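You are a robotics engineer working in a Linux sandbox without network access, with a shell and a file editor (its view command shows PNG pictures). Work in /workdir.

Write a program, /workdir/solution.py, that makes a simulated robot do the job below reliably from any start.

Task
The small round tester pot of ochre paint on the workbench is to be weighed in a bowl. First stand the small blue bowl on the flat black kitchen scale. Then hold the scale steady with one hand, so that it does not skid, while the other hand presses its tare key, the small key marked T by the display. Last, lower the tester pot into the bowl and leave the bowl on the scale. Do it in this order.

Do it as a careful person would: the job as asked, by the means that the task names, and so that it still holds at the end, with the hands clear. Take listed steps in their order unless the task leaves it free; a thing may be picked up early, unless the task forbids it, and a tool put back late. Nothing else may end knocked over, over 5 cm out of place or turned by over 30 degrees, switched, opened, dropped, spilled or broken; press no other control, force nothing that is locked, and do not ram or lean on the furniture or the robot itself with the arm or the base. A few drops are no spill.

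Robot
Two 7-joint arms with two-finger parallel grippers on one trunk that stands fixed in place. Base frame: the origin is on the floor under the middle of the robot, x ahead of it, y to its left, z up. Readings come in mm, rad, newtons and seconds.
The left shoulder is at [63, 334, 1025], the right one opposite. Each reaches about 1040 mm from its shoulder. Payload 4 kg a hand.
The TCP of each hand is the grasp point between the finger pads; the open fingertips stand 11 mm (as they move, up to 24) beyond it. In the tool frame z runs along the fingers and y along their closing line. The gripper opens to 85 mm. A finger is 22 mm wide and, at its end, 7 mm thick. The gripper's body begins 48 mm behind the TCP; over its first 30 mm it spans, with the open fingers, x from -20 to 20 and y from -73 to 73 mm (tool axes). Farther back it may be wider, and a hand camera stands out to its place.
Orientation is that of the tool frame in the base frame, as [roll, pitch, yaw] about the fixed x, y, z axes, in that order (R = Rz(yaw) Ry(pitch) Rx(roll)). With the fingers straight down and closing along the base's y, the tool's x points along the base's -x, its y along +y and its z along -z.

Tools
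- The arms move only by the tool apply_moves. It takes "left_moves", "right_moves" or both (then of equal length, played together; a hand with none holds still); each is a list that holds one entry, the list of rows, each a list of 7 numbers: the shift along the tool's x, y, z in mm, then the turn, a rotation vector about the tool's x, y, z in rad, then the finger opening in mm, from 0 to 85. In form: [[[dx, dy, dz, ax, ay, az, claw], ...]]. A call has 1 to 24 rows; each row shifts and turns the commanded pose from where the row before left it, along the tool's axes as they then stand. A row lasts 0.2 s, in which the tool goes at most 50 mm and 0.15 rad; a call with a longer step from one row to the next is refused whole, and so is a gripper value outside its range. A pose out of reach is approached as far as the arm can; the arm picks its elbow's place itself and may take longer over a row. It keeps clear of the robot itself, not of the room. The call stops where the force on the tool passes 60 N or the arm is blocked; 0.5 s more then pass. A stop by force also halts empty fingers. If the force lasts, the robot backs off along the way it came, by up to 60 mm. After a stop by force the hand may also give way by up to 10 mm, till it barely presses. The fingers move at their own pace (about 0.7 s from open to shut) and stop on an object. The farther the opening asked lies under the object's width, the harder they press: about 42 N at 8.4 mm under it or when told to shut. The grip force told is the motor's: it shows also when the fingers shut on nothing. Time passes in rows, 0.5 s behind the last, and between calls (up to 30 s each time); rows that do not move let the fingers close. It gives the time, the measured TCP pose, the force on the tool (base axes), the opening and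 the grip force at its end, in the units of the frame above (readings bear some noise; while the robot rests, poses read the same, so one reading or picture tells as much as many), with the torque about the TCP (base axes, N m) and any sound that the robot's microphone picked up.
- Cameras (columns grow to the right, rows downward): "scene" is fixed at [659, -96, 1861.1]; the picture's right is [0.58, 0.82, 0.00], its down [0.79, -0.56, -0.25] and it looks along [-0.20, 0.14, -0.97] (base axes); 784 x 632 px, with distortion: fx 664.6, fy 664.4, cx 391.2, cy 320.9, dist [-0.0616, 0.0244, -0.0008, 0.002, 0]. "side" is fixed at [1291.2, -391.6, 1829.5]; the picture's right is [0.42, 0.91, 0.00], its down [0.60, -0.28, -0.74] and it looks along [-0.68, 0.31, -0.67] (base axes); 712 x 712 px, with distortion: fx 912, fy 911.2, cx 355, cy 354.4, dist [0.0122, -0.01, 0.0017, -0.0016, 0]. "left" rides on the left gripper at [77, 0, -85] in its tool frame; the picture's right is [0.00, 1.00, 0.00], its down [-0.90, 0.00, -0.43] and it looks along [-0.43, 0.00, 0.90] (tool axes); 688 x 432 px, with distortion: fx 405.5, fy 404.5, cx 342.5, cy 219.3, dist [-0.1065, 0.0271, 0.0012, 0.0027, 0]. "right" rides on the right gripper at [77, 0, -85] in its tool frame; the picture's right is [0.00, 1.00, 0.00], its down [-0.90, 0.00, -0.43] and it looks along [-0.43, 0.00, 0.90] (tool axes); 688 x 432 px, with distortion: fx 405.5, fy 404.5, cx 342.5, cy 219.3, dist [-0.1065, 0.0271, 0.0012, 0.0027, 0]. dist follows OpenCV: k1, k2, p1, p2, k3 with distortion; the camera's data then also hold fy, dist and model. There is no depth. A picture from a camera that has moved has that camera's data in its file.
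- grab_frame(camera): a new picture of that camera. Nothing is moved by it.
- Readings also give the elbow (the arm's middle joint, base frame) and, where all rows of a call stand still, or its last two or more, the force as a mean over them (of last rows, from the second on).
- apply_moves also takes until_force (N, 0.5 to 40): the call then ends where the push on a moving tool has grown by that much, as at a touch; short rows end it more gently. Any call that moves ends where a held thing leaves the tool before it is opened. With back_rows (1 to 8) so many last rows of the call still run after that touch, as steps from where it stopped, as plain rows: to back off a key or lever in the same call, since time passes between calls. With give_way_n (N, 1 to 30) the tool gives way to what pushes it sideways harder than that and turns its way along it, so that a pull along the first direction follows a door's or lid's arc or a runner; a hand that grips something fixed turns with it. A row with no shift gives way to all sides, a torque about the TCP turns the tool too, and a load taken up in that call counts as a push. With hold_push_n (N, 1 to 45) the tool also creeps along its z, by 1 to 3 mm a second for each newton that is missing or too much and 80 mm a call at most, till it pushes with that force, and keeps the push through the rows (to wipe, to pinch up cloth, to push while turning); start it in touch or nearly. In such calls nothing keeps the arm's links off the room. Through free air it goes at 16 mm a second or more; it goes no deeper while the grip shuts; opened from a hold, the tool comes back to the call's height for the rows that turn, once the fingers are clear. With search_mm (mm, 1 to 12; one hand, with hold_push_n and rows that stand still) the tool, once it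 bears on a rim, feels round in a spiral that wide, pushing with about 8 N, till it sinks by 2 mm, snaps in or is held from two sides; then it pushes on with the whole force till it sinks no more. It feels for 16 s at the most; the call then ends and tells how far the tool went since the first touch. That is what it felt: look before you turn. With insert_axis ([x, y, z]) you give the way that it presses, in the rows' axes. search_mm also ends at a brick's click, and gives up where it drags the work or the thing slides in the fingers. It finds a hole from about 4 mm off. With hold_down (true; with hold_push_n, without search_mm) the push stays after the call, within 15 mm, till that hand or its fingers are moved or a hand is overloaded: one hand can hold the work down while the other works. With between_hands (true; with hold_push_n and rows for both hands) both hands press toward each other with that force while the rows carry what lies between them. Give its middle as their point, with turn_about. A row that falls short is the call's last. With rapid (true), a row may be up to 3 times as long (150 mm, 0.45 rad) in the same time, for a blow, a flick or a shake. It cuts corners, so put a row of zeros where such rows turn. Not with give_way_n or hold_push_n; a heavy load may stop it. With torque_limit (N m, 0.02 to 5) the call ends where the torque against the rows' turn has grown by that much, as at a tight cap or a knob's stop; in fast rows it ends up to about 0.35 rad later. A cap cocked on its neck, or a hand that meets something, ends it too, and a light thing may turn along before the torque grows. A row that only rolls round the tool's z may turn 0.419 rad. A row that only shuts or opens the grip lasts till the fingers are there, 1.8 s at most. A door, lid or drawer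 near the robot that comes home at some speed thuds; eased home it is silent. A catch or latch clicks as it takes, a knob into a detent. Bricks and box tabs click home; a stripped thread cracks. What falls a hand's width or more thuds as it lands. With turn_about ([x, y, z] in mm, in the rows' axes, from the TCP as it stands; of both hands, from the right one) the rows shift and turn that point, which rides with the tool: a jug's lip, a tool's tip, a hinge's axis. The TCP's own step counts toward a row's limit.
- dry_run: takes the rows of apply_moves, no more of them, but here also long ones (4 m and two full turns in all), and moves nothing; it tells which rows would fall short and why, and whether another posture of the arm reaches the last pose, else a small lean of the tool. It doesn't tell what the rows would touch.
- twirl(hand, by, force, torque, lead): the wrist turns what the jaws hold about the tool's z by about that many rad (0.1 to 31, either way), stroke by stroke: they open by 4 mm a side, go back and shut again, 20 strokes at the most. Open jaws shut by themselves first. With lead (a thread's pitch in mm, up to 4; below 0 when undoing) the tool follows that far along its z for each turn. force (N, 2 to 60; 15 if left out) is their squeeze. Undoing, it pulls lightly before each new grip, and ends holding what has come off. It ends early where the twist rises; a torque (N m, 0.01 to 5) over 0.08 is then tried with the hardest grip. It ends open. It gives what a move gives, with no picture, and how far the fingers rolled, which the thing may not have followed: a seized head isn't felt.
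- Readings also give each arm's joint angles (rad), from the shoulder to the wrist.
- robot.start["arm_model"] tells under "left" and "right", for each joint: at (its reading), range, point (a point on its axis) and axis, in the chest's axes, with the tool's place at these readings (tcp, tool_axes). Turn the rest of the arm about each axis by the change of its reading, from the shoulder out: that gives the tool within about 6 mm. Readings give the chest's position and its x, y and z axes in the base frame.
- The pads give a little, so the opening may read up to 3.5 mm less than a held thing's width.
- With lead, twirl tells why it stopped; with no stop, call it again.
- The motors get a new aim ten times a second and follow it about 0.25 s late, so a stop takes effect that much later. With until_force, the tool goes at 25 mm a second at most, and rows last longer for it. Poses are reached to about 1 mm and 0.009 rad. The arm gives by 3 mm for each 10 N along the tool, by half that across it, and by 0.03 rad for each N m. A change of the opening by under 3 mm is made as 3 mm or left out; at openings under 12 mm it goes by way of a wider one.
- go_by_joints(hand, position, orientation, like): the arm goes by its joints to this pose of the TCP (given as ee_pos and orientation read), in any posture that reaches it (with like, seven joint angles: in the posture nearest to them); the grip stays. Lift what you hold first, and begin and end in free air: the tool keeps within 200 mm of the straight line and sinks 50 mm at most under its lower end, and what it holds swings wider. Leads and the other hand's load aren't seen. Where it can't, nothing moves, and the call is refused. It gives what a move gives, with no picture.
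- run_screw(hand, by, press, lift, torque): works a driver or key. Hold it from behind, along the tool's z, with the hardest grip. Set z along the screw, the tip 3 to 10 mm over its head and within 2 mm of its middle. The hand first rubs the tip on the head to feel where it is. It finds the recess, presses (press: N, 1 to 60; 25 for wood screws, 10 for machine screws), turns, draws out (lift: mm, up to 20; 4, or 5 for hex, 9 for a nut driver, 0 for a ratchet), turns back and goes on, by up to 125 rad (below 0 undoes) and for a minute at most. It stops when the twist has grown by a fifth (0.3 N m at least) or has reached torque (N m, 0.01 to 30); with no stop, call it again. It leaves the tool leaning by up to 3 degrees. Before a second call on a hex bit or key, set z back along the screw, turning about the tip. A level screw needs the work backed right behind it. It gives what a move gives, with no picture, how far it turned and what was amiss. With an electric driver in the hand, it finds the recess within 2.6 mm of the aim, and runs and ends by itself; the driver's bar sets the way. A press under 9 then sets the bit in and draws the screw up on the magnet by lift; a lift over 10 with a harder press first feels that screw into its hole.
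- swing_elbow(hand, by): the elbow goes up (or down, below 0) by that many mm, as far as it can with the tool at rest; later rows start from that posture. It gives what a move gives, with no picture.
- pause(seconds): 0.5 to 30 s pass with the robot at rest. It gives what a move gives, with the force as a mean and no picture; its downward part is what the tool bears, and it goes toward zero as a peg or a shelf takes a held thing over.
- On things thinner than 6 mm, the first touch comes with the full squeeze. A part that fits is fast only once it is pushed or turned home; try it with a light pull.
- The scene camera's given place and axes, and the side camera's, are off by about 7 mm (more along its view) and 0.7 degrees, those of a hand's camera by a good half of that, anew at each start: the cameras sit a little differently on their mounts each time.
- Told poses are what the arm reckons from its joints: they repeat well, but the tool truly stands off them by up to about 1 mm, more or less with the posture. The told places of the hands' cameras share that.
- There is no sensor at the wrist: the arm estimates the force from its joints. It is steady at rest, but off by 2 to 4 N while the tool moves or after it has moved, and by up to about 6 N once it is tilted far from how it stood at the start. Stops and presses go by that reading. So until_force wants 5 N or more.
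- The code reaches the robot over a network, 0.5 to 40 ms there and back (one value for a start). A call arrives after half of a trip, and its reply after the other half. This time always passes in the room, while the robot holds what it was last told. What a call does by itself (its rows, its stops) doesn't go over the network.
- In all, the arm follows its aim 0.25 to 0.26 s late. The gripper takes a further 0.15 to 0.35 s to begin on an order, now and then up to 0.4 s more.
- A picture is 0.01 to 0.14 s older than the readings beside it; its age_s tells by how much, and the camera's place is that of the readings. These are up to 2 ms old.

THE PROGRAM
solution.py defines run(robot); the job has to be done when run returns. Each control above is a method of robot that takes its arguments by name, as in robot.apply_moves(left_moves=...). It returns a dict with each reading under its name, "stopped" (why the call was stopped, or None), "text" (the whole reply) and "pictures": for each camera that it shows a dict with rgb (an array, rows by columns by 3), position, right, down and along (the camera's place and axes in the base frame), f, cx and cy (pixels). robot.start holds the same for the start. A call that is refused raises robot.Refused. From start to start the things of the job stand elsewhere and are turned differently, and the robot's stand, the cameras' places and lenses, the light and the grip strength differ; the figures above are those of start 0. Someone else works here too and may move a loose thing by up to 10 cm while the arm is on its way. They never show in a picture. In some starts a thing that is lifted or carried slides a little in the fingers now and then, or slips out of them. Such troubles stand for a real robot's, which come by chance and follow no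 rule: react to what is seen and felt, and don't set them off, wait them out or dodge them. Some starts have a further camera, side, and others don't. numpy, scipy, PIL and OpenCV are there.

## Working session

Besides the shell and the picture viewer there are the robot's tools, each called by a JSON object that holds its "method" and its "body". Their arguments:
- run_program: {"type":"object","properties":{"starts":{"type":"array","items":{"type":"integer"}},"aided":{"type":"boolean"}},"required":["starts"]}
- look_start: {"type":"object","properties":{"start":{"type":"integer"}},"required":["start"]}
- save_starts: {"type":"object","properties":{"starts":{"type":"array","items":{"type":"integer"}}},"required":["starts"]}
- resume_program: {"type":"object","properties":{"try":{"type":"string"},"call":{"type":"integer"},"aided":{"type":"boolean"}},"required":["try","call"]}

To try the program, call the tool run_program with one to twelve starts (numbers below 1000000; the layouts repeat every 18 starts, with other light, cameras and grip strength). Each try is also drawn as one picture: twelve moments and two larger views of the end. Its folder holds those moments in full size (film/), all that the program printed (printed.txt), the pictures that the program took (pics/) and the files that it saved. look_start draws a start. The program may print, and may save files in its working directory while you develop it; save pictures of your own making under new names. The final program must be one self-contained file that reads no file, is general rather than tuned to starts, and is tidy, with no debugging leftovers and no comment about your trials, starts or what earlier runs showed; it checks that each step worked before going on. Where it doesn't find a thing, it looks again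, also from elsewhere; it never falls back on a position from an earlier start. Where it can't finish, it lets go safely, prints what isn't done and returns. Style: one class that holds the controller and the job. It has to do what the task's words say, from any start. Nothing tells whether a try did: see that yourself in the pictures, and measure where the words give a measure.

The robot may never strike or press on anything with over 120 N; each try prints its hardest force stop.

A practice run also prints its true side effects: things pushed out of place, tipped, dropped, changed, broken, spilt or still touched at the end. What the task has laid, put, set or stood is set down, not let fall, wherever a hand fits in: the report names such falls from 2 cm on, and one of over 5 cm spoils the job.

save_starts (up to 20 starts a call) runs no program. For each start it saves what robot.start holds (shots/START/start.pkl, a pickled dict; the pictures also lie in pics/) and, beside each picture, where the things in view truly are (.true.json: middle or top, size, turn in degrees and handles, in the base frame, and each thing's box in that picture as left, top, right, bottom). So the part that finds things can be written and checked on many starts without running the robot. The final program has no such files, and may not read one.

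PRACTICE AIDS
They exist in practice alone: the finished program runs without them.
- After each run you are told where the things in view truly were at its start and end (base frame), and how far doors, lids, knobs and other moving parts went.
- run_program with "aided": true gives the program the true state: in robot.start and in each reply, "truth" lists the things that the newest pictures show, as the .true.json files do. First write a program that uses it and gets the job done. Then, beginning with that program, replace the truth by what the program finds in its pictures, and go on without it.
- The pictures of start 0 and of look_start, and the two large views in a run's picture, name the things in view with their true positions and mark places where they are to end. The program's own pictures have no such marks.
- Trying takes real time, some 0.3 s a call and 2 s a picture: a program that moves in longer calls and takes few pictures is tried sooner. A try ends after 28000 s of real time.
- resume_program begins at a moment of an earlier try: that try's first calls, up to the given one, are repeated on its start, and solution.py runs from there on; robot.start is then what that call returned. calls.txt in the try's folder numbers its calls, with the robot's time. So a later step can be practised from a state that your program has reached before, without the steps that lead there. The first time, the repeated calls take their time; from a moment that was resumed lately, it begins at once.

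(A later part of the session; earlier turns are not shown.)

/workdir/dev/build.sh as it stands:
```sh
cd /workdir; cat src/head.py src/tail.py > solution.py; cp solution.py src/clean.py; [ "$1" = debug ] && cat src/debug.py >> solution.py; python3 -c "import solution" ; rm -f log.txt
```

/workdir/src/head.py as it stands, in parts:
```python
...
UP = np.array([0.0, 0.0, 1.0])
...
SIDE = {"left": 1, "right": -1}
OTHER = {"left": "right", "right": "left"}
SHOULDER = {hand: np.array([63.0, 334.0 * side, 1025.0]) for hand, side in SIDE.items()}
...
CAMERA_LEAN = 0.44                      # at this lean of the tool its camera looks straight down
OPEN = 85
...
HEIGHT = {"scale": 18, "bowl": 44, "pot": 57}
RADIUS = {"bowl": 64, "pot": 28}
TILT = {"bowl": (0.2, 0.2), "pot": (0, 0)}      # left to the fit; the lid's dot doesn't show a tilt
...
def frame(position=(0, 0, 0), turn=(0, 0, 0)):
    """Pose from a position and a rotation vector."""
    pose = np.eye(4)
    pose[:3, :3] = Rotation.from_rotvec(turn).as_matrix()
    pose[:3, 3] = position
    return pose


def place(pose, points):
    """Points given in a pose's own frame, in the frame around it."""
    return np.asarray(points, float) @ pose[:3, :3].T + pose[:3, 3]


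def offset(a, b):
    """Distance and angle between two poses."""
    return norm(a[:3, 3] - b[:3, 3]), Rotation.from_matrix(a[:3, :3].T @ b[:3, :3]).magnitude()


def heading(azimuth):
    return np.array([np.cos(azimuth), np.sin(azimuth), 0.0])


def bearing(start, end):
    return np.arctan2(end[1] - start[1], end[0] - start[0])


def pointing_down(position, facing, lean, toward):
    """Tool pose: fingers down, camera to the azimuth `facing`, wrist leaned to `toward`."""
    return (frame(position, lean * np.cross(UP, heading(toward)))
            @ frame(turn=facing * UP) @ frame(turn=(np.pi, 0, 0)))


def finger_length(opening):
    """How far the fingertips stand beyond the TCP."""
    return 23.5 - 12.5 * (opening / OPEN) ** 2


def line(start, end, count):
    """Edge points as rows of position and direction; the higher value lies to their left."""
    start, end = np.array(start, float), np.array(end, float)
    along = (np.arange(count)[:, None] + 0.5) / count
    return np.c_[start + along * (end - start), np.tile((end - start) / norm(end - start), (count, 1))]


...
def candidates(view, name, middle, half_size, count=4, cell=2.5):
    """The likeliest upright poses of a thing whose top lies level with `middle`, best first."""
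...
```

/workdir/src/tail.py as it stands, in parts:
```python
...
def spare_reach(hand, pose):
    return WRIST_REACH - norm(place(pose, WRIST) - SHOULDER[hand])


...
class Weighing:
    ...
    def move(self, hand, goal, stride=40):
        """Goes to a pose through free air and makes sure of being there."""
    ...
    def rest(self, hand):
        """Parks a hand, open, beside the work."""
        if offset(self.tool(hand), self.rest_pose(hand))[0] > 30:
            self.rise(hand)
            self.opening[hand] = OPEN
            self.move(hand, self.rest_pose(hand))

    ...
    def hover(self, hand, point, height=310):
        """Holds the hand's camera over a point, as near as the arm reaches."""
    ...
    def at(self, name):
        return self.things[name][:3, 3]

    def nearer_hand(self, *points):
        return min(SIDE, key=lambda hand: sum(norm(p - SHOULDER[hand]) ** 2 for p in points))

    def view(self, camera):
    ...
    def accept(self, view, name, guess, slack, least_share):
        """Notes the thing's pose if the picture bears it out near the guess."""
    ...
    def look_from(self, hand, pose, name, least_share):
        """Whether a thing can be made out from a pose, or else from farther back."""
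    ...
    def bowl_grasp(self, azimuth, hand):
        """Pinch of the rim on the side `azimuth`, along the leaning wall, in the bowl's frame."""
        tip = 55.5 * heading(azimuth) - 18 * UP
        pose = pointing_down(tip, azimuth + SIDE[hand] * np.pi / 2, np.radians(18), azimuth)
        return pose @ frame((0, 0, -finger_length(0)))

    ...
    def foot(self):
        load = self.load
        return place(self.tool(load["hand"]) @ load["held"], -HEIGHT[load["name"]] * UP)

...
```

```bash
cd /workdir; cat src/tail.py | head -420
```

```text
def camera_mount(view):
    """How a hand's camera truly sits, judged by its open fingers.

    Returns the share of the fingers' edges that match, and the correction in the tool frame.
    """
    edges, channel = LOOKS["fingers"][:2]
    tool = view["tool"]
    normal = across(view, tool, edges)[2]
    shifts = np.array(list(product(range(-12, 13), range(-10, 11), range(-16, 17, 2))))
    pixels = project(view, place(tool, edges[:, :3] + shifts[:, None]))
    soft = cv2.GaussianBlur(view["channels"][channel], (0, 0), 1.5)
    rise = sample(soft, pixels + 3 * normal) - sample(soft, pixels - 3 * normal)
    guess = tool @ frame(shifts[np.clip(rise, 0, 0.15).sum(1).argmax()])
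    seen, match, _ = fit(view, "fingers", guess, (5, 5, 5, 0, 0, 0.004), reach=2)
    return match, inv(seen) @ tool


def has_grey_lid(view, pot):
    dot, lid = (np.median(sample(view["channels"][WARM],
                                 project(view, place(pot, circle(radius)[None, :, :3]))))
                for radius in (6, 17))
    return lid < dot * (0.3 if pot[2, 2] > 0.5 else 0.48)       # on its side it mirrors the bench


def shows_zero(view, scale):
    """Whether the display can be seen to show a single nought before its unit."""
    x, y = np.meshgrid(np.arange(-27, 27, 0.25), np.arange(-7, 11, 0.25))
    points = place(scale, np.dstack([x, y, 0 * x]) + DISPLAY)
    patch = sample(view["channels"][LIGHT], project(view, points))
    ink = 1 - patch / (cv2.morphologyEx(patch, cv2.MORPH_CLOSE, np.ones((1, 55))) + 1e-3)
    nought = np.hypot((x + 9.7) / 4.1, (y - 2) / 6.4)
    stroke = np.percentile(ink[abs(nought - 1) < 0.1], 10)
    hole = np.percentile(ink[(abs(x + 9.7) < 0.6) & (abs(y - 2) < 3)], 90)
    beside = np.percentile(ink[abs(x) > 18.5], 95)
    return in_sight(view, "scale", points).all() and stroke > max(0.1, 1.4 * hole, 2 * beside)


def hand_balls(pose, opening):
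    """Centres and radii of balls that cover the hand and the wrist."""
    tip = finger_length(opening)
    finger = np.array([(0, opening / 2, tip - 11, 13), (0, opening / 2 + 5, tip - 35, 14),
                       (0, opening * 0.35 + 22, -35, 18), (0, opening * 0.15 + 40, -62, 22)])
    balls = np.vstack([finger, finger * [1, -1, 1, 1], (0, 0, -95, 42), (77, 0, -100, 35),
                       (60, 0, -170, 45), *[(0, 0, z, 48) for z in (-160, -230, -300)]])
    return place(pose, balls[:, :3]), balls[:, 3]


def spare_reach(hand, pose):
    return WRIST_REACH - norm(place(pose, WRIST) - SHOULDER[hand])


def level_distance(a, b):
    return norm(np.subtract(a, b)[:2])


class Weighing:
    """The controller of both arms and the job. A step that fails raises RuntimeError."""

    def __init__(self, robot):
        self.robot = robot
        self.readings = robot.start
        self.opening = dict.fromkeys(SIDE, OPEN)
        self.mount = dict.fromkeys(SIDE, (0, np.eye(4)))    # the best that camera_mount has given
        self.bench = ROUGH_BENCH_HEIGHT
        self.bench_measured = False
        self.things = {}                        # pose of each thing as last seen
        self.load = None                        # what is being carried
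        self.homes = {}                         # where each thing was first taken from
        self.bowl_stands = self.tared = self.pot_in = False
        self.troubles = []
        self.random = np.random.default_rng(0)

    def whim(self, size):
        """Zero, or a random amount once a trouble has come twice, so that the next attempt differs."""
        return self.random.uniform(-size, size) * (len(set(self.troubles)) < len(self.troubles))

    # Moving

    def tool(self, hand):
        turn = Rotation.from_euler("xyz", self.readings[hand + "_orientation"])
        return frame(self.readings[hand + "_ee_pos"], turn.as_rotvec())

    def play(self, hand, steps, **options):
        """Plays steps at the hand's present opening; tells why they were stopped, if they were."""
        rows = [[*map(float, step), float(self.opening[hand])] for step in steps]
        for first in range(0, len(rows), 24):
            self.readings = self.robot.apply_moves(**{hand + "_moves": [rows[first:first + 24]]},
                                                   **options)
            if self.readings["stopped"]:
                break
        return self.readings["stopped"]

    def straight(self, hand, goal, stride, **options):
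        """One straight run of the tool to a pose, `stride` mm to the row."""
        way = inv(self.tool(hand)) @ goal
        turn = Rotation.from_matrix(way[:3, :3]).as_rotvec()
        count = int(max(norm(way[:3, 3]) / stride, norm(turn) / min(0.14, stride / 250))) + 1
        steps = [np.r_[place(frame(turn=-turn * k / count), way[:3, 3]), turn] / count
                 for k in range(count)]
        return self.play(hand, steps, **options)

    def move(self, hand, goal, stride=40):
        """Goes to a pose through free air and makes sure of being there."""
        for _ in range(3):
            stopped = self.straight(hand, goal, stride)
            if stopped:
                raise RuntimeError(f"the {hand} hand was stopped: {stopped}")
            distance, angle = offset(self.tool(hand), goal)
            if distance < 2.5 and angle < 0.025:
                return
        if distance > 6 or angle > 0.06:
            raise RuntimeError(f"the {hand} hand doesn't reach {goal[:3, 3].round()}")

    def feel(self, hand, goal, stride=3, force=5):
        """Goes slowly toward a pose; tells whether something was met on the way."""
        return bool(self.straight(hand, goal, stride, until_force=force))

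    def grip(self, hand, opening):
        self.opening[hand] = opening
        self.play(hand, np.zeros((1, 6)))

    def push_down(self, hand, force, rows, **options):
        down = (self.tool(hand)[:3, :3].T @ -UP).tolist()
        self.play(hand, np.zeros((rows, 6)), hold_push_n=force, insert_axis=down, **options)

    def rise(self, hand):
        """Takes an empty hand up above everything on the bench."""
        lack = self.bench + 130 - self.tool(hand)[2, 3]
        if lack > 10:
            self.straight(hand, frame(lack * UP) @ self.tool(hand), 20)

    def rest_pose(self, hand):
        azimuth = 0.35 * SIDE[hand]
        spot = SHOULDER[hand] + 330 * heading(azimuth)
        return pointing_down((*spot[:2], self.bench + 220), azimuth, 0.26, azimuth + np.pi)

    def rest(self, hand):
        """Parks a hand, open, beside the work."""
        if offset(self.tool(hand), self.rest_pose(hand))[0] > 30:
            self.rise(hand)
            self.opening[hand] = OPEN
            self.move(hand, self.rest_pose(hand))

    def unwind(self, hand):
        """Parks a hand with its joints near the middle of their ranges."""
        pose = self.rest_pose(hand)
        try:
            self.readings = self.robot.go_by_joints(
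                hand=hand, position=pose[:3, 3].tolist(), like=[-0.35, 0, 0, 1.5, 0, 1.4, 0],
                orientation=Rotation.from_matrix(pose[:3, :3]).as_euler("xyz").tolist())
        except self.robot.Refused:
            self.move(hand, pose)
        self.grip(hand, OPEN)

    def hover(self, hand, point, height=310):
        """Holds the hand's camera over a point, as near as the arm reaches."""
        self.rest(OTHER[hand])
        self.rise(hand)
        azimuth = bearing(SHOULDER[hand], point)
        pose = pointing_down((0, 0, 0), azimuth, CAMERA_LEAN, azimuth + np.pi)
        eye = (point[0] + self.whim(30), point[1] + self.whim(30), self.bench + height)
        pose[:3, 3] = eye - place(pose, HAND_CAMERA)
        for _ in range(60):
            if spare_reach(hand, pose) < 10:
                pose[:3, 3] -= 10 * heading(azimuth)
        self.opening[hand] = OPEN
        self.move(hand, pose)

    def room(self, hand, pose, opening, but=None):
        """The least margin of a tool pose: to the arm's reach, to the bowl and to the pot."""
        centres, radii = hand_balls(pose, opening)
        margins = [spare_reach(hand, pose)]
        for name in RADIUS.keys() - {but}:
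            apart = centres - self.at(name)
            beside, above = norm(apart[:, :2], axis=1) - RADIUS[name], apart[:, 2]
            margins.append((np.hypot(beside.clip(0), above.clip(0)) - radii).min())
        return min(margins)

    # Seeing

    def at(self, name):
        return self.things[name][:3, 3]

    def nearer_hand(self, *points):
        return min(SIDE, key=lambda hand: sum(norm(p - SHOULDER[hand]) ** 2 for p in points))

    def view(self, camera):
        view = make_view(self.robot.grab_frame(camera=camera)["pictures"][camera])
        if camera in SIDE:
            tool = self.tool(camera)
            view.update(tool=tool, opening=self.width(camera))
            if self.mount[camera][0] < 0.85 and view["opening"] > OPEN - 1:
                self.mount[camera] = max(self.mount[camera], camera_mount(view), key=lambda m: m[0])
            view["pose"] = tool @ self.mount[camera][1] @ inv(tool) @ view["pose"]
        return view

    def standing(self, name, pose):
        """The pose put upright on whatever lies under it."""
        floor = self.bench
        if name != "scale":
            if (abs(place(inv(self.things["scale"]), pose[:3, 3])[:2]) * 2 < SCALE_SIZE).all():
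                floor += HEIGHT["scale"]
        if name == "pot" and level_distance(pose[:3, 3], self.at("bowl")) < 40:
            floor = self.at("bowl")[2] - HEIGHT["bowl"] + BOWL_FLOOR
        return frame((*pose[:2, 3], floor + HEIGHT[name]), np.arctan2(*pose[1::-1, 0]) * UP)

    def accept(self, view, name, guess, slack, least_share):
        """Notes the thing's pose if the picture bears it out near the guess."""
        pose, match, share = fit(view, name, guess, slack)
        if share < least_share or match < LEAST_MATCH[name]:
            return False
        if name == "pot" and not has_grey_lid(view, pose):
            return False
        self.things[name] = pose
        return True

    def spot(self, view, name, least_share=0.4, moved=True):
        """Finds a thing in a hand's view where it was last seen or, if `moved`, around there."""
        view["covers"] = {n: self.things[n] for n in RADIUS if n in self.things}
        guesses = [(self.things[name], least_share)]
        slack = (10, 10, 0.3 if self.bench_measured else 20, 0, 0, 0.05 * (name == "scale"))
        if self.accept(view, name, self.standing(name, self.things[name]), slack, least_share):
            return True
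        if moved:
            guesses += [(guess, max(least_share, 0.4))
                        for guess in candidates(view, name, self.at(name), (220, 220))]
        if any(self.accept(view, name, self.standing(name, guess), slack, share)
               for guess, share in guesses[1:]):
            return True
        return name in TILT and any(self.accept(view, name, guess, (10, 10, 15, *TILT[name], 0), share)
                                    for guess, share in guesses)

    def scan(self, view, names):
        """Searches all of the bench within reach; returns the things that were found."""
        found = set()
        for name in names:
            middle = np.array([620, 0, self.bench + HEIGHT[name]])
            slack = (10, 10, 5, 0, 0, 0.05 * (name == "scale"))
            if any(self.accept(view, name, guess, slack, 0.6)
                   for guess in candidates(view, name, middle, (320, 750))):
                found.add(name)
        return found

    def search(self, names):
        """Looks for things with the fixed cameras, then with the hands' cameras along the bench."""
        missing = set(names)
        for hand in SIDE:
            self.rest(hand)
        for camera in sorted(self.robot.start["pictures"].keys() - SIDE.keys()):
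            if missing:
                missing -= self.scan(self.view(camera), missing)
        for x, y in product((560, 760), (500, 250, 0, -250, -500)):
            if missing:
                hand = self.nearer_hand((x, y, 0))
                self.hover(hand, (x, y), 400)
                missing -= self.scan(self.view(hand), missing)
        if missing:
            raise RuntimeError("can't find the " + " or the ".join(sorted(missing)))

    def find(self, name, hand):
        """Measures a thing from above, looking from several places and searching if need be."""
        for again in (False, True):
            if again:
                self.search([name])
            for shift, height in (((0, 0, 0), 310), ((-50, 0, 0), 400), ((0, 60 * SIDE[hand], 0), 330)):
                self.hover(hand, self.at(name) + shift, height)
                view = self.view(hand)
                if self.mount[hand][0] > 0.55 and self.spot(view, name, 0.45):
                    return view
        raise RuntimeError(f"can't make out the {name}")

    def look_from(self, hand, pose, name, least_share):
        """Whether a thing can be made out from a pose, or else from farther back."""
        back = heading(bearing(pose[:3, 3], SHOULDER[hand])) + UP
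        for distance in (0, 35, 70):
            self.move(hand, frame(distance * back) @ pose)
            if self.spot(self.view(hand), name, least_share):
                return True
        return False

    def approach(self, hand, name, pose_for, least_share):
        """Goes to the pose that `pose_for` gives, following the thing till it is seen to stay."""
        for _ in range(4):
            pose = pose_for()
            if not self.look_from(hand, pose, name, least_share) or offset(pose, pose_for())[0] > 25:
                break
            if offset(pose, pose_for())[0] < 4:
                if offset(self.tool(hand), pose)[0] > 10:
                    self.move(hand, pose_for())
                return
        raise RuntimeError(f"the {name} isn't where it was")

    # Carrying

    def bowl_grasp(self, azimuth, hand):
        """Pinch of the rim on the side `azimuth`, along the leaning wall, in the bowl's frame."""
        tip = 55.5 * heading(azimuth) - 18 * UP
        pose = pointing_down(tip, azimuth + SIDE[hand] * np.pi / 2, np.radians(18), azimuth)
        return pose @ frame((0, 0, -finger_length(0)))

    def pot_grasp(self, azimuth, hand):
        """Grip across the pot, with the wrist leaned to `azimuth`, in the pot's frame."""
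        return pointing_down(-19 * UP, azimuth + np.pi, CAMERA_LEAN, azimuth)

    def width(self, hand):
        return self.readings[hand + "_gripper_width"]

    def holds(self, hand):
        """Whether anything keeps the fingers from shutting as far as they were told."""
        return self.width(hand) > self.opening[hand] + 1.5

    def pick(self, name, hand, target):
        """Grips a thing from a side that leaves room both here and at the target."""
        grip = GRIP[name]
        grasp_from = self.bowl_grasp if name == "bowl" else self.pot_grasp
        self.find(name, hand)
        home = bearing((self.at(name) + target) / 2, SHOULDER[hand])

        def merit(swing):
            grasp = grasp_from(home + swing, hand)
            here, there = frame(self.at(name)) @ grasp, frame(target + (HEIGHT[name] + 60) * UP) @ grasp
            return (min(self.room(hand, here, grip["open"], name), spare_reach(hand, there), 15)
                    - abs(swing) + self.whim(0.5))

        azimuth = home + max(np.linspace(-1.2, 1.2, 13), key=merit)
        grasp = grasp_from(0, hand)

        def turned():
            pose = self.things[name]
            return pose @ frame(turn=(azimuth - np.arctan2(*pose[1::-1, 0])) * UP)

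        self.opening[hand] = grip["open"]
        self.approach(hand, name, lambda: turned() @ grasp @ frame((0, 0, -grip["standoff"])), 0.4)
        met = self.feel(hand, turned() @ grasp, stride=5, force=8)
        seen = self.spot(self.view(hand), name, moved=False)
        if not seen or offset(self.tool(hand), turned() @ grasp)[0] > (4 if met else 6):
            self.withdraw(hand)
            raise RuntimeError(f"the {name} isn't between the fingers")
        origin = self.at(name) - HEIGHT[name] * UP
        self.homes.setdefault(name, origin)
        self.take(hand, name, turned(), azimuth=azimuth, origin=origin, target=target)

    def take(self, hand, name, pose, **errand):
        """Shuts the fingers on a thing that has this pose, which makes it the load."""
        self.grip(hand, GRIP[name]["shut"])
        held = inv(self.tool(hand)) @ pose
        self.load = {"hand": hand, "name": name, "held": held, "taken": held, **errand}
        least, most = GRIP[name]["width"]
        if not least < self.width(hand) < most:
            raise RuntimeError(f"the grip missed the {name}")

    def withdraw(self, hand):
        """Draws the fingers straight back from what lies between them."""
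        self.straight(hand, self.tool(hand) @ frame((0, 0, -55)), 12)

    def carrying_to(self, foot):
        """The tool pose that holds the load upright with its foot at a point."""
        load = self.load
        return frame(foot + HEIGHT[load["name"]] * UP, load["azimuth"] * UP) @ inv(load["held"])

    def foot(self):
        load = self.load
        return place(self.tool(load["hand"]) @ load["held"], -HEIGHT[load["name"]] * UP)

    def check_load(self):
        """Looks how the load now sits in the fingers, and returns the view."""
        hand, name = self.load["hand"], self.load["name"]
        if not self.holds(hand):
            raise RuntimeError(f"the {name} slipped out of the fingers")
        view, tool = self.view(hand), self.tool(hand)
        self.things[name] = expected = tool @ self.load["held"]

        def guesses():
            yield expected
            for sunk in range(0, 48, 8):
                for guess in candidates(view, name, expected[:3, 3] - sunk * UP, (30, 30), count=1):
                    yield frame(guess[:3, 3] - expected[:3, 3]) @ expected

        seen = any(self.accept(view, name, guess, (10, 10, 10, *TILT[name], 0), 0.3)
                   for guess in guesses())
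        self.load["held"] = inv(tool) @ self.things[name]
        slide, tilt = offset(inv(self.load["held"]), inv(self.load["taken"]))
        if not seen or slide > GRIP[name]["slide"] or tilt > 0.2:
            raise RuntimeError(f"the {name} has shifted too far in the fingers")
        return view

    def carry(self, foot):
        """Brings the load's foot to a point, making up for any slide; returns the last view."""
        for _ in range(4):
            self.move(self.load["hand"], self.carrying_to(foot), stride=30)
            view = self.check_load()
            distance, angle = offset(self.tool(self.load["hand"]), self.carrying_to(foot))
            if distance < 4.5 and angle < 0.06 and self.foot()[2] > foot[2] - 2.5:
                return view
        raise RuntimeError(f"the {self.load['name']} keeps sliding in the fingers")

    def passing_height(self, end):
        """How high the load's foot must be to clear what stands between it and a point."""
        name = self.load["name"]
        path = np.linspace(self.foot(), end, 12)
        height = self.bench + HEIGHT["scale"] + 24
        for other in RADIUS.keys() - {name}:
            if norm((path - self.at(other))[:, :2], axis=1).min() < RADIUS[name] + RADIUS[other] + 20:
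                height = max(height, self.at(other)[2] + 10)
        return height

    def bring(self, target):
        """Carries the load low, leg by leg, till it hangs over a point; returns the last view."""
        for left in (475, 325, 175, 0):
            away = (self.foot() - target) * [1, 1, 0]
            if left == 0 or norm(away) > left + 30:
                end = target + away * left / max(norm(away), 1)
                end[2] = self.passing_height(end)
                if end[2] > self.foot()[2] + 5:
                    self.carry(np.r_[self.foot()[:2], end[2]])
                view = self.carry(end)
        return view
```

```bash
cd /workdir; cat src/tail.py | tail -n +421
```

```text
    def set_down(self, target):
        """Lowers the load till it is felt and seen to stand at a point, and lets go."""
        hand = self.load["hand"]
        for _ in range(4):
            self.carry(target + 12 * UP)
            met = self.feel(hand, self.carrying_to(target - 7 * UP))
            self.check_load()
            if met and abs(self.foot()[2] - target[2]) < 4 and level_distance(self.foot(), target) < 8:
                return self.release()
        raise RuntimeError(f"the {self.load['name']} doesn't come to stand")

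    def release(self):
        hand, name = self.load["hand"], self.load["name"]
        self.things[name] = self.tool(hand) @ self.load["held"]
        self.grip(hand, GRIP[name]["loose"])
        self.load = None
        self.withdraw(hand)

    def put_down(self):
        """Lowers the load as it hangs: onto its target if over it, else at the nearest free place."""
        hand, name = self.load["hand"], self.load["name"]
        if level_distance(self.foot(), self.load["target"]) > 20:
            for spot in np.linspace(self.foot(), self.load["origin"], 20):
                beside = abs(place(inv(self.things["scale"]), spot)[:2]) - np.divide(SCALE_SIZE, 2)
                if norm(beside.clip(0)) > RADIUS[name]:
                    break
            if level_distance(self.foot(), spot) > 10:
                height = self.passing_height(spot)
                for x, y, _ in (self.foot(), spot):
                    self.straight(hand, frame((x, y, height) - self.foot()) @ self.tool(hand), 30)
        self.feel(hand, frame((self.bench - 15 - self.foot()[2]) * UP) @ self.tool(hand), force=7)

    def let_go(self):
        """Puts down whatever is still held, and clears both hands."""
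        if self.load:
            if self.holds(self.load["hand"]):
                self.put_down()
            self.release()
        for hand in SIDE:
            self.rise(hand)
        for hand in SIDE:
            self.unwind(hand)

    # The job

    def pan(self):
        return place(self.things["scale"], PAN)

    def bowl_floor(self):
        return place(self.things["bowl"], (BOWL_FLOOR - HEIGHT["bowl"]) * UP)

    def check_bowl(self, hand):
        """Looks whether the bowl stands upright near the middle of the pan."""
        if not self.spot(self.find("bowl", hand), "scale", 0.6):
            self.find("scale", hand)
        self.bowl_stands = (level_distance(self.at("bowl"), self.pan()) < 25
                            and self.things["bowl"][2, 2] > 0.99)
        self.tared &= self.bowl_stands
        return self.bowl_stands

    def check_pot(self, hand):
        """Looks whether the pot stands in the bowl."""
        self.find("pot", hand)
        self.pot_in = level_distance(self.at("pot"), self.at("bowl")) < 25
        return self.pot_in

    def survey(self):
        """Finds all three things, the height of the bench and how far the job has come."""
        if HEIGHT.keys() - self.things.keys():
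            self.search(HEIGHT.keys() - self.things.keys())
        if not self.bench_measured:
            self.find("scale", self.nearer_hand(self.at("scale"), self.at("bowl")))
            self.bench, self.bench_measured = self.at("scale")[2] - HEIGHT["scale"], True
        else:
            self.check_bowl(self.nearer_hand(self.at("scale"), self.at("bowl")))
            try:
                self.check_pot(self.nearer_hand(self.at("scale"), self.at("pot")))
            except RuntimeError:
                if "pot" not in self.homes:
                    raise
                self.stand_pot_up()

    def stand_bowl(self):
        hand = self.nearer_hand(self.at("bowl"), self.pan())
        self.pick("bowl", hand, self.pan())
        if not self.spot(self.bring(self.pan()), "scale", 0.1, moved=False):
            self.load["target"] = self.load["origin"]
            raise RuntimeError("the scale isn't under the bowl")
        self.set_down(self.pan())
        if not self.check_bowl(hand):
            raise RuntimeError("the bowl doesn't stand on the pan")

    def fingertip_on(self, point, facing, lean, toward):
        """Pose of the shut hand whose lowest fingertip corner is on a point of the scale."""
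        pose = pointing_down((0, 0, 0), facing, lean, toward)
        corner = np.r_[np.clip(-pose[2, :2] * 20, -1, 1) * (10, 5), finger_length(0)]
        pose[:3, 3] = place(self.things["scale"], point) - place(pose, corner)
        return pose

    def plan_tare(self):
        """Picks the hand that holds, and the stances of both hands that leave the most room."""
        def stances(hand, point):
            home = bearing(self.at("scale"), SHOULDER[hand]) % (2 * np.pi)
            outward = np.pi - SIDE[hand] * np.pi / 2
            for facing, lean, toward in product(SIDE[hand] * np.array([0, 0.7, 1.4]),
                                                (0.25, 0.45, 0.6), np.linspace(home, outward, 3)):
                stance = (point, facing, lean, toward)
                pose = self.fingertip_on(*stance)
                room = min(self.room(hand, pose, 0), spare_reach(hand, frame(120 * UP) @ pose) + 15)
                yield stance, room, abs(facing) + 12 * lean ** 2 + self.whim(2), hand_balls(pose, 0)

        plans = []
        for holder in SIDE:
            for pair in product(stances(holder, HOLD), stances(OTHER[holder], KEY)):
                (hold, press), rooms, strains, ((a, a_radii), (b, b_radii)) = zip(*pair)
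                between = (norm(a[:, None] - b, axis=2) - a_radii[:, None] - b_radii).min()
                plans.append((min(*rooms, between - 30, 20) - sum(strains), holder, hold, press))
        return max(plans, key=lambda plan: plan[0])[1:]

    def poise(self, hand, stance):
        """Brings the shut fingertips to just above a point of the scale."""
        self.opening[hand] = 0
        self.move(hand, frame(120 * UP) @ self.fingertip_on(*stance))
        self.approach(hand, "scale", lambda: frame(80 * UP) @ self.fingertip_on(*stance), 0.12)
        goal = frame(6 * UP) @ self.fingertip_on(*stance)
        self.feel(hand, goal, stride=6, force=10)
        if offset(self.tool(hand), goal)[0] > 5:
            raise RuntimeError(f"something is in the {hand} hand's way to the scale")

    def tare(self):
        self.find("pot", self.nearer_hand(self.at("pot")))
        holder, hold, press = self.plan_tare()
        presser = OTHER[holder]
        self.rest(presser)
        self.poise(holder, hold)
        self.push_down(holder, 10, 10, hold_down=True)
        self.poise(presser, press)
        if (self.readings[holder + "_wrist_force"][2] < 4
                or offset(self.tool(holder), self.fingertip_on(*hold))[0] > 8):
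            raise RuntimeError("the scale isn't held")
        for force in (12, 20, 32):
            self.push_down(presser, force, 10)
            if "click" in self.readings["text"]:
                break
        self.rise(presser)
        self.readings = self.robot.pause(seconds=2)     # the scale zeroes a moment after the press
        self.rest(holder)
        for shift in ((0, 0, 0), (60, -50, 0), (-60, -50, 0)):
            self.hover(presser, place(self.things["scale"], np.add(DISPLAY, shift)), 280)
            view = self.view(presser)
            self.tared = self.spot(view, "scale") and shows_zero(view, self.things["scale"])
            if self.tared:
                return
        raise RuntimeError("the display doesn't show zero")

    def lower_pot(self):
        hand = self.nearer_hand(self.at("pot"), self.at("bowl"))
        if not self.check_bowl(hand):
            raise RuntimeError("the bowl has left the pan")
        self.pick("pot", hand, self.bowl_floor())
        view = self.bring(self.bowl_floor())
        if not self.spot(view, "bowl", 0.25) or level_distance(self.at("bowl"), self.pan()) > 25:
            self.load["target"] = self.load["origin"]
            raise RuntimeError("the bowl isn't on the pan under the pot")
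        self.carry(np.r_[self.bowl_floor()[:2], self.foot()[2]])
        self.set_down(self.bowl_floor())
        if not (self.check_bowl(hand) and self.check_pot(hand)):
            raise RuntimeError("the pot doesn't stand in the bowl on the scale")

    # Putting mishaps right

    def free_place(self, hand):
        """The nearest place that a thing was taken from and that is still clear."""
        for home in sorted(self.homes.values(), key=lambda home: norm(home - SHOULDER[hand])):
            if all(level_distance(home, self.at(name)) > 160 for name in ("scale", "bowl")):
                return home
        raise RuntimeError("there is no room to stand the pot aside")

    def take_pot_out(self):
        """Stands the pot aside, so that the earlier steps can be redone."""
        hand = self.nearer_hand(self.at("pot"))
        aside = self.free_place(hand)
        self.pick("pot", hand, aside)
        self.bring(aside)
        self.set_down(aside)
        self.pot_in = False

    def find_fallen_pot(self):
        """Looks from all round for the lid of a pot on its side; returns the hand that saw it."""
        way = np.linspace(self.at("bowl"), self.homes["pot"], 3)
        for (x, y, _), azimuth in product(way, np.radians((90, -90, 135, -135, 55, -55))):
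            hand = "left" if azimuth > 0 else "right"
            middle = np.array([x, y, self.bench + 40])
            pose = pointing_down((0, 0, 0), azimuth, 0.2, azimuth)
            pose[:3, 3] = middle + 200 * (heading(azimuth) + UP) - place(pose, HAND_CAMERA)
            if spare_reach(hand, pose) < 10:
                continue
            self.rest(OTHER[hand])
            self.move(hand, pose)
            view = self.view(hand)
            for guess, askew in product(candidates(view, "pot", middle, (200, 200)), (0, 0.6, -0.6)):
                facing = bearing(guess[:3, 3], view["pose"][:3, 3]) + askew
                lying = guess @ frame(turn=facing * UP) @ frame(turn=(0, np.pi / 2, 0))
                if self.accept(view, "pot", lying, (10, 10, 10, 0.4, 0.02, 0), 0.6):
                    return hand
        raise RuntimeError("can't find the pot, standing or lying")

    def stand_pot_up(self):
        """Takes the fallen pot from above and tips it onto its foot at a free place."""
        self.pot_in = False
        hand = self.find_fallen_pot()
        aside = self.free_place(hand)

        def grasp(standoff):
            facing = np.arctan2(*self.things["pot"][1::-1, 2])
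            middle = place(self.things["pot"], -27 * UP) + 5 * UP
            return pointing_down(middle, facing, 0.2, facing) @ frame((0, 0, -standoff))

        self.opening[hand] = GRIP["pot"]["loose"]
        self.move(hand, grasp(70))
        if not self.accept(self.view(hand), "pot", self.things["pot"], (10, 10, 10, 0.2, 0.05, 0), 0.6):
            raise RuntimeError("the fallen pot isn't where it was")
        self.move(hand, grasp(55))
        self.feel(hand, grasp(0), stride=5, force=8)
        if offset(self.tool(hand), grasp(0))[0] > 6:
            raise RuntimeError("the fallen pot isn't between the fingers")
        self.take(hand, "pot", self.things["pot"], origin=aside, target=aside)
        self.move(hand, frame((self.bench + 110 - self.tool(hand)[2, 3]) * UP) @ self.tool(hand))
        self.check_load()
        back = bearing(aside, SHOULDER[hand])
        self.move(hand, pointing_down(aside + 110 * UP, back + np.pi, 1.05, back))
        self.let_go()
        self.check_pot(hand)

    def undone(self):
        return [step for step, done in (("standing the bowl on the scale", self.bowl_stands),
                                        ("taring the scale", self.tared),
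                                        ("lowering the pot into the bowl", self.pot_in)) if not done]

    def run(self):
        self.scan(make_view(self.robot.start["pictures"]["scene"]), HEIGHT)
        for _ in range(ATTEMPTS):
            try:
                self.let_go()
                self.survey()
                if self.pot_in and not self.tared:
                    self.take_pot_out()
                if not self.bowl_stands:
                    self.stand_bowl()
                if not self.tared:
                    self.tare()
                if not self.pot_in:
                    self.lower_pot()
                break
            except (RuntimeError, self.robot.Refused) as trouble:
                print("Trouble:", trouble)
                self.troubles.append(str(trouble))
        try:
            self.let_go()
        except (RuntimeError, self.robot.Refused) as trouble:
            print("The hands are not parked:", trouble)
        print("Not done: " + ", ".join(self.undone()) if self.undone() else "Done.")


def run(robot):
    Weighing(robot).run()
```

```bash
cd /workdir; cp src/tail.py dev/tail_v3.py; cp src/head.py dev/head_v3.py
python3 - <<'E'
import re
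p='src/tail.py'; s=open(p).read()
s=s.replace('''def level_distance(a, b):
''','''def within_reach(hand, pose):
    """The pose, drawn level toward the shoulder if the arm doesn't reach it."""
    step = frame(10 * heading(bearing(pose[:3, 3], SHOULDER[hand])))
    for _ in range(60):
        if spare_reach(hand, pose) < 10:
            pose = step @ pose
    return pose


def level_distance(a, b):
''')
s=s.replace('''        for _ in range(60):
            if spare_reach(hand, pose) < 10:
                pose[:3, 3] -= 10 * heading(azimuth)
        self.opening[hand] = OPEN
        self.move(hand, pose)
''','''        self.opening[hand] = OPEN
        self.move(hand, within_reach(hand, pose))
''')
s=s.replace('''            if spare_reach(hand, pose) < 10:
                continue
            self.rest(OTHER[hand])
            self.move(hand, pose)
''','''            if spare_reach(hand, pose) < -100:
                continue
            self.rest(OTHER[hand])
            self.move(hand, within_reach(hand, pose))
''')
s=s.replace('''            return pointing_down(middle, facing, 0.2, facing) @ frame((0, 0, -standoff))
''','''            poses = [pointing_down(middle, facing, lean, facing) for lean in (0.2, 0, -0.2)]
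            pose = max(poses, key=lambda pose: min(spare_reach(hand, pose @ frame((0, 0, -70))), 5))
            return pose @ frame((0, 0, -standoff))
''')
open(p,'w').write(s)
E
sh dev/build.sh; awk 'length>100{print FILENAME": "FNR": "length}' solution.py | wc -l; awk '{ if (length>m) m=length } END {print m}' solution.py; python3 -m pyflakes solution.py 2>&1 | head; cat src/inject.py; cat src/debug.py
```

```text
13
104
python3.13: No module named pyflakes

_straight = Weighing.straight
_S = {}
def _inj(self, hand, goal, stride, **options):
    if not _S:
        rng = np.random.default_rng(int(abs(self.robot.start['pictures']['scene']['position'][0]) * 10))
        _S['todo'] = {'pot': rng.uniform(POT_LO, POT_HI)}
        _log('INJECT plan', _S['todo'])
    L = self.load
    if L and L['name'] in _S['todo'] and not options and not _S.get('off') and stride == 30:
        D = _S['todo'][L['name']]
        a = self.foot(); b = place(goal @ L['held'], -HEIGHT[L['name']] * UP)
        da, db = level_distance(a, L['target']), level_distance(b, L['target'])
        if da - db > 20 and db < D:
            del _S['todo'][L['name']]
            way = inv(self.tool(hand)) @ goal
            count = int(norm(way[:3, 3]) / stride) + 1
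            k = int(np.clip((da - D) / (da - db) * count, 0, count - 1))
            loose = {'bowl': 12, 'pot': 62}[L['name']]
            rows = [[*map(float, way[:3, 3] / count), 0., 0., 0., float(loose if k <= i < k + 3 else self.opening[hand])] for i in range(count)]
            _log('INJECT', L['name'], D, da, db, k, count)
            self.readings = self.robot.apply_moves(**{hand + '_moves': [rows]})
            self.grip(hand, self.opening[hand])
            return None
    return _straight(self, hand, goal, stride, **options)
Weighing.straight = _inj
POT_LO, POT_HI = 90, 170


import pickle, time, traceback
_LOG = open("log.txt", "w"); _VIEWS = []
_NM = {'scale': 'kitchen scale', 'bowl': 'small bowl', 'pot': 'tester pot'}
np.set_printoptions(suppress=True, linewidth=250, precision=1)
def _log(*a): print(*a, file=_LOG, flush=True)
class _Spy:
    def __init__(s, r): s.r = r; s.start = r.start; s.Refused = r.Refused; s.T = {}; s.n = 0; s.note(r.start); s.last = r.start
    def note(s, rep):
        for t in rep.get('truth', []) or []: s.T[t['name']] = t
    def __getattr__(s, name):
        def f(**k):
            s.n += 1
            try: rep = getattr(s.r, name)(**k)
            except s.Refused as e: _log(s.n, name, 'REFUSED', e); raise
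            s.note(rep)
            if name == 'grab_frame':
                _log(s.n, 'PIC', k['camera'], [(n, np.array(s.T[m]['centre']), s.T[m]['tilt']) for n, m in _NM.items() if m in s.T])
                _VIEWS.append(dict(n=s.n, cam=k['camera'], pic={a: b for a, b in rep['pictures'][k['camera']].items() if a != 'rgb'}, truth=dict(s.T), read={a: b for a, b in s.last.items() if a != 'pictures'}))
            else:
                s.last = rep
                h = k.get('hand') or ('left' if 'left_moves' in k else 'right')
                tail = [t[:160] for t in rep['text'].split('chest axes')[-1].split('\n')[1:] if t]
                _log(s.n, name[:5], h, {a: b for a, b in k.items() if a in ('until_force', 'hold_push_n')} or '', 't', rep['time'], np.array(rep[h + '_ee_pos']), 'w', rep[h + '_gripper_width'], 'F', np.array(rep[h + '_wrist_force']), rep[OTHER[h] + '_wrist_force'][2], 'q', np.array(rep[h + '_joint angles']), tail or '')
            return rep
        return f
_fit = fit
def fit(view, name, guess, slack, reach=8):
    p, m, s = _fit(view, name, guess, slack, reach)
    t = _spy.T.get(_NM.get(name))
    _log('     fit', name, p[:3, 3], 'tilt %.1f m %.2f s %.2f' % (np.degrees(np.arccos(min(1, abs(p[2, 2])))), m, s), 'free' if slack[3] else '', ('err', place(p, (0, 0, -{'scale': 9, 'bowl': 22, 'pot': 29.5}[name])) - t['centre']) if t else '')
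    return p, m, s
def _wrap(n):
    o = getattr(Weighing, n)
    def f(self, *a, **k):
        _log('==', n, *[x for x in a if isinstance(x, str)])
        try: r = o(self, *a, **k)
        except RuntimeError as e: _log('!!', n, e); raise
        if n == 'plan_tare': _log('  ', r)
        return r
    setattr(Weighing, n, f)
for _n in 'stand_pot_up find_fallen_pot take_pot_out put_down survey stand_bowl tare lower_pot pick bring set_down let_go search plan_tare poise'.split(): _wrap(_n)
def run(robot):
    global _spy
    _spy = _Spy(robot)
    try: Weighing(_spy).run()
    finally: pickle.dump(_VIEWS, open('views.pkl', 'wb'))
```

```bash
cd /workdir; awk 'length>100{print FILENAME": "FNR": "$0}' src/head.py src/tail.py
python3 - <<'E'
import ast,re
src=open('/workdir/solution.py').read()
t=ast.parse(src)
names=[n.name for n in ast.walk(t) if isinstance(n,ast.FunctionDef)]+[x.id for n in t.body if isinstance(n,ast.Assign) for tg in n.targets for x in ast.walk(tg) if isinstance(x,ast.Name)]
for n in names:
    if len(re.findall(r'\b'+n+r'\b',src))<2: print('unused',n)
for f in ast.walk(t):
    if isinstance(f,ast.FunctionDef):
        used={x.id for x in ast.walk(f) if isinstance(x,ast.Name)}
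        for a in f.args.args:
            if a.arg not in used: print('unused arg',f.name,a.arg)
E
```

```text
src/head.py: 89:     return np.c_[start + along * (end - start), np.tile((end - start) / norm(end - start), (count, 1))]
src/head.py: 209:         vertex = np.clip((before - after) / np.minimum(2 * (before - 2 * top + after), -1e-9), -1, 1)
src/tail.py: 85:         """Zero, or a random amount once a trouble has come twice, so that the next attempt differs."""
src/tail.py: 238:         return name in TILT and any(self.accept(view, name, guess, (10, 10, 15, *TILT[name], 0), share)
src/tail.py: 273:             for shift, height in (((0, 0, 0), 310), ((-50, 0, 0), 400), ((0, 60 * SIDE[hand], 0), 330)):
src/tail.py: 293:             if not self.look_from(hand, pose, name, least_share) or offset(pose, pose_for())[0] > 25:
src/tail.py: 329:             here, there = frame(self.at(name)) @ grasp, frame(target + (HEIGHT[name] + 60) * UP) @ grasp
src/tail.py: 411:             if norm((path - self.at(other))[:, :2], axis=1).min() < RADIUS[name] + RADIUS[other] + 20:
src/tail.py: 434:             if met and abs(self.foot()[2] - target[2]) < 4 and level_distance(self.foot(), target) < 8:
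src/tail.py: 446:         """Lowers the load as it hangs: onto its target if over it, else at the nearest free place."""
src/tail.py: 627:             for guess, askew in product(candidates(view, "pot", middle, (200, 200)), (0, 0.6, -0.6)):
src/tail.py: 649:         if not self.accept(self.view(hand), "pot", self.things["pot"], (10, 10, 10, 0.2, 0.05, 0), 0.6):
src/tail.py: 666:                                         ("lowering the pot into the bowl", self.pot_in)) if not done]
unused __init__
unused arg nearer_hand self
unused arg bowl_grasp self
unused arg pot_grasp self
unused arg pot_grasp hand
```

```bash
cd /workdir
python3 - <<'E'
def sub(p, pairs):
    s=open(p).read()
    for a,b in pairs:
        assert s.count(a)>=1, a
        s=s.replace(a,b)
    open(p,'w').write(s)
sub('src/head.py',[
('''    along = (np.arange(count)[:, None] + 0.5) / count
    return np.c_[start + along * (end - start), np.tile((end - start) / norm(end - start), (count, 1))]
''','''    way, share = end - start, (np.arange(count)[:, None] + 0.5) / count
    return np.c_[start + share * way, np.tile(way / norm(way), (count, 1))]
'''),
('''        vertex = np.clip((before - after) / np.minimum(2 * (before - 2 * top + after), -1e-9), -1, 1)
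''','''        bend = np.minimum(before - 2 * top + after, -1e-9)
        vertex = np.clip((before - after) / (2 * bend), -1, 1)
'''),
])
sub('src/tail.py',[
('''"""Zero, or a random amount once a trouble has come twice, so that the next attempt differs."""''',
 '''"""Zero; but once a trouble has come twice, a random amount, so that attempts differ."""'''),
('''        return name in TILT and any(self.accept(view, name, guess, (10, 10, 15, *TILT[name], 0), share)
                                    for guess, share in guesses)
''','''        return name in TILT and any(
            self.accept(view, name, guess, (10, 10, 15, *TILT[name], 0), share)
            for guess, share in guesses)
'''),
('''            for shift, height in (((0, 0, 0), 310), ((-50, 0, 0), 400), ((0, 60 * SIDE[hand], 0), 330)):
                self.hover(hand, self.at(name) + shift, height)
''','''            for x, y, height in ((0, 0, 310), (-50, 0, 400), (0, 60 * SIDE[hand], 330)):
                self.hover(hand, self.at(name) + (x, y, 0), height)
'''),
('''            if not self.look_from(hand, pose, name, least_share) or offset(pose, pose_for())[0] > 25:
                break
            if offset(pose, pose_for())[0] < 4:
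''','''            seen = self.look_from(hand, pose, name, least_share)
            shift = offset(pose, pose_for())[0]
            if not seen or shift > 25:
                break
            if shift < 4:
'''),
('''    def bowl_grasp(self, azimuth, hand):
        """Pinch of the rim on the side `azimuth`, along the leaning wall, in the bowl's frame."""
        tip = 55.5 * heading(azimuth) - 18 * UP
        pose = pointing_down(tip, azimuth + SIDE[hand] * np.pi / 2, np.radians(18), azimuth)
        return pose @ frame((0, 0, -finger_length(0)))

    def pot_grasp(self, azimuth, hand):
        """Grip across the pot, with the wrist leaned to `azimuth`, in the pot's frame."""
        return pointing_down(-19 * UP, azimuth + np.pi, CAMERA_LEAN, azimuth)

''',''),
('''def level_distance(a, b):
    return norm(np.subtract(a, b)[:2])
''','''def nearer_hand(*points):
    return min(SIDE, key=lambda hand: sum(norm(point - SHOULDER[hand]) ** 2 for point in points))


def level_distance(a, b):
    return norm(np.subtract(a, b)[:2])


def grasp_pose(name, hand, azimuth):
    """The tool pose, in a thing's frame, that takes it from the side `azimuth`.

    The pot is gripped across; the bowl is pinched at its rim, along its leaning wall.
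    """
    if name == "pot":
        return pointing_down(-19 * UP, azimuth + np.pi, CAMERA_LEAN, azimuth)
    tip = 55.5 * heading(azimuth) - 18 * UP
    pose = pointing_down(tip, azimuth + SIDE[hand] * np.pi / 2, np.radians(18), azimuth)
    return pose @ frame((0, 0, -finger_length(0)))
'''),
('''    def nearer_hand(self, *points):
        return min(SIDE, key=lambda hand: sum(norm(p - SHOULDER[hand]) ** 2 for p in points))

''',''),
('self.nearer_hand','nearer_hand'),
('''        grasp_from = self.bowl_grasp if name == "bowl" else self.pot_grasp
''',''),
('''            grasp = grasp_from(home + swing, hand)
            here, there = frame(self.at(name)) @ grasp, frame(target + (HEIGHT[name] + 60) * UP) @ grasp
''','''            grasp = grasp_pose(name, hand, home + swing)
            here = frame(self.at(name)) @ grasp
            there = frame(target + (HEIGHT[name] + 60) * UP) @ grasp
'''),
('grasp = grasp_from(0, hand)','grasp = grasp_pose(name, hand, 0)'),
('''            if norm((path - self.at(other))[:, :2], axis=1).min() < RADIUS[name] + RADIUS[other] + 20:
''','''            nearest = norm((path - self.at(other))[:, :2], axis=1).min()
            if nearest < RADIUS[name] + RADIUS[other] + 20:
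'''),
('''            if met and abs(self.foot()[2] - target[2]) < 4 and level_distance(self.foot(), target) < 8:
''','''            miss = self.foot() - target
            if met and abs(miss[2]) < 4 and norm(miss[:2]) < 8:
'''),
('''"""Lowers the load as it hangs: onto its target if over it, else at the nearest free place."""''',
 '''"""Lowers the load as it hangs: onto its target if over that, else onto the bench."""'''),
('''            for guess, askew in product(candidates(view, "pot", middle, (200, 200)), (0, 0.6, -0.6)):
''','''            guesses = candidates(view, "pot", middle, (200, 200))
            for guess, askew in product(guesses, (0, 0.6, -0.6)):
'''),
('''        if not self.accept(self.view(hand), "pot", self.things["pot"], (10, 10, 10, 0.2, 0.05, 0), 0.6):
''','''        view = self.view(hand)
        if not self.accept(view, "pot", self.things["pot"], (10, 10, 10, 0.2, 0.05, 0), 0.6):
'''),
('''        return [step for step, done in (("standing the bowl on the scale", self.bowl_stands),
                                        ("taring the scale", self.tared),
                                        ("lowering the pot into the bowl", self.pot_in)) if not done]
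''','''        steps = {"standing the bowl on the scale": self.bowl_stands,
                 "taring the scale": self.tared,
                 "lowering the pot into the bowl": self.pot_in}
        return [step for step, done in steps.items() if not done]
'''),
])
E
sh dev/build.sh; awk 'length>100{print FILENAME": "FNR": "$0}' solution.py; grep -c -i "inject\|_log\|pickle\|truth" solution.py; wc -l solution.py; md5sum solution.py
```

```text
0
967 solution.py
14f388da93a7a6cc795a6e242b41c480  solution.py
```

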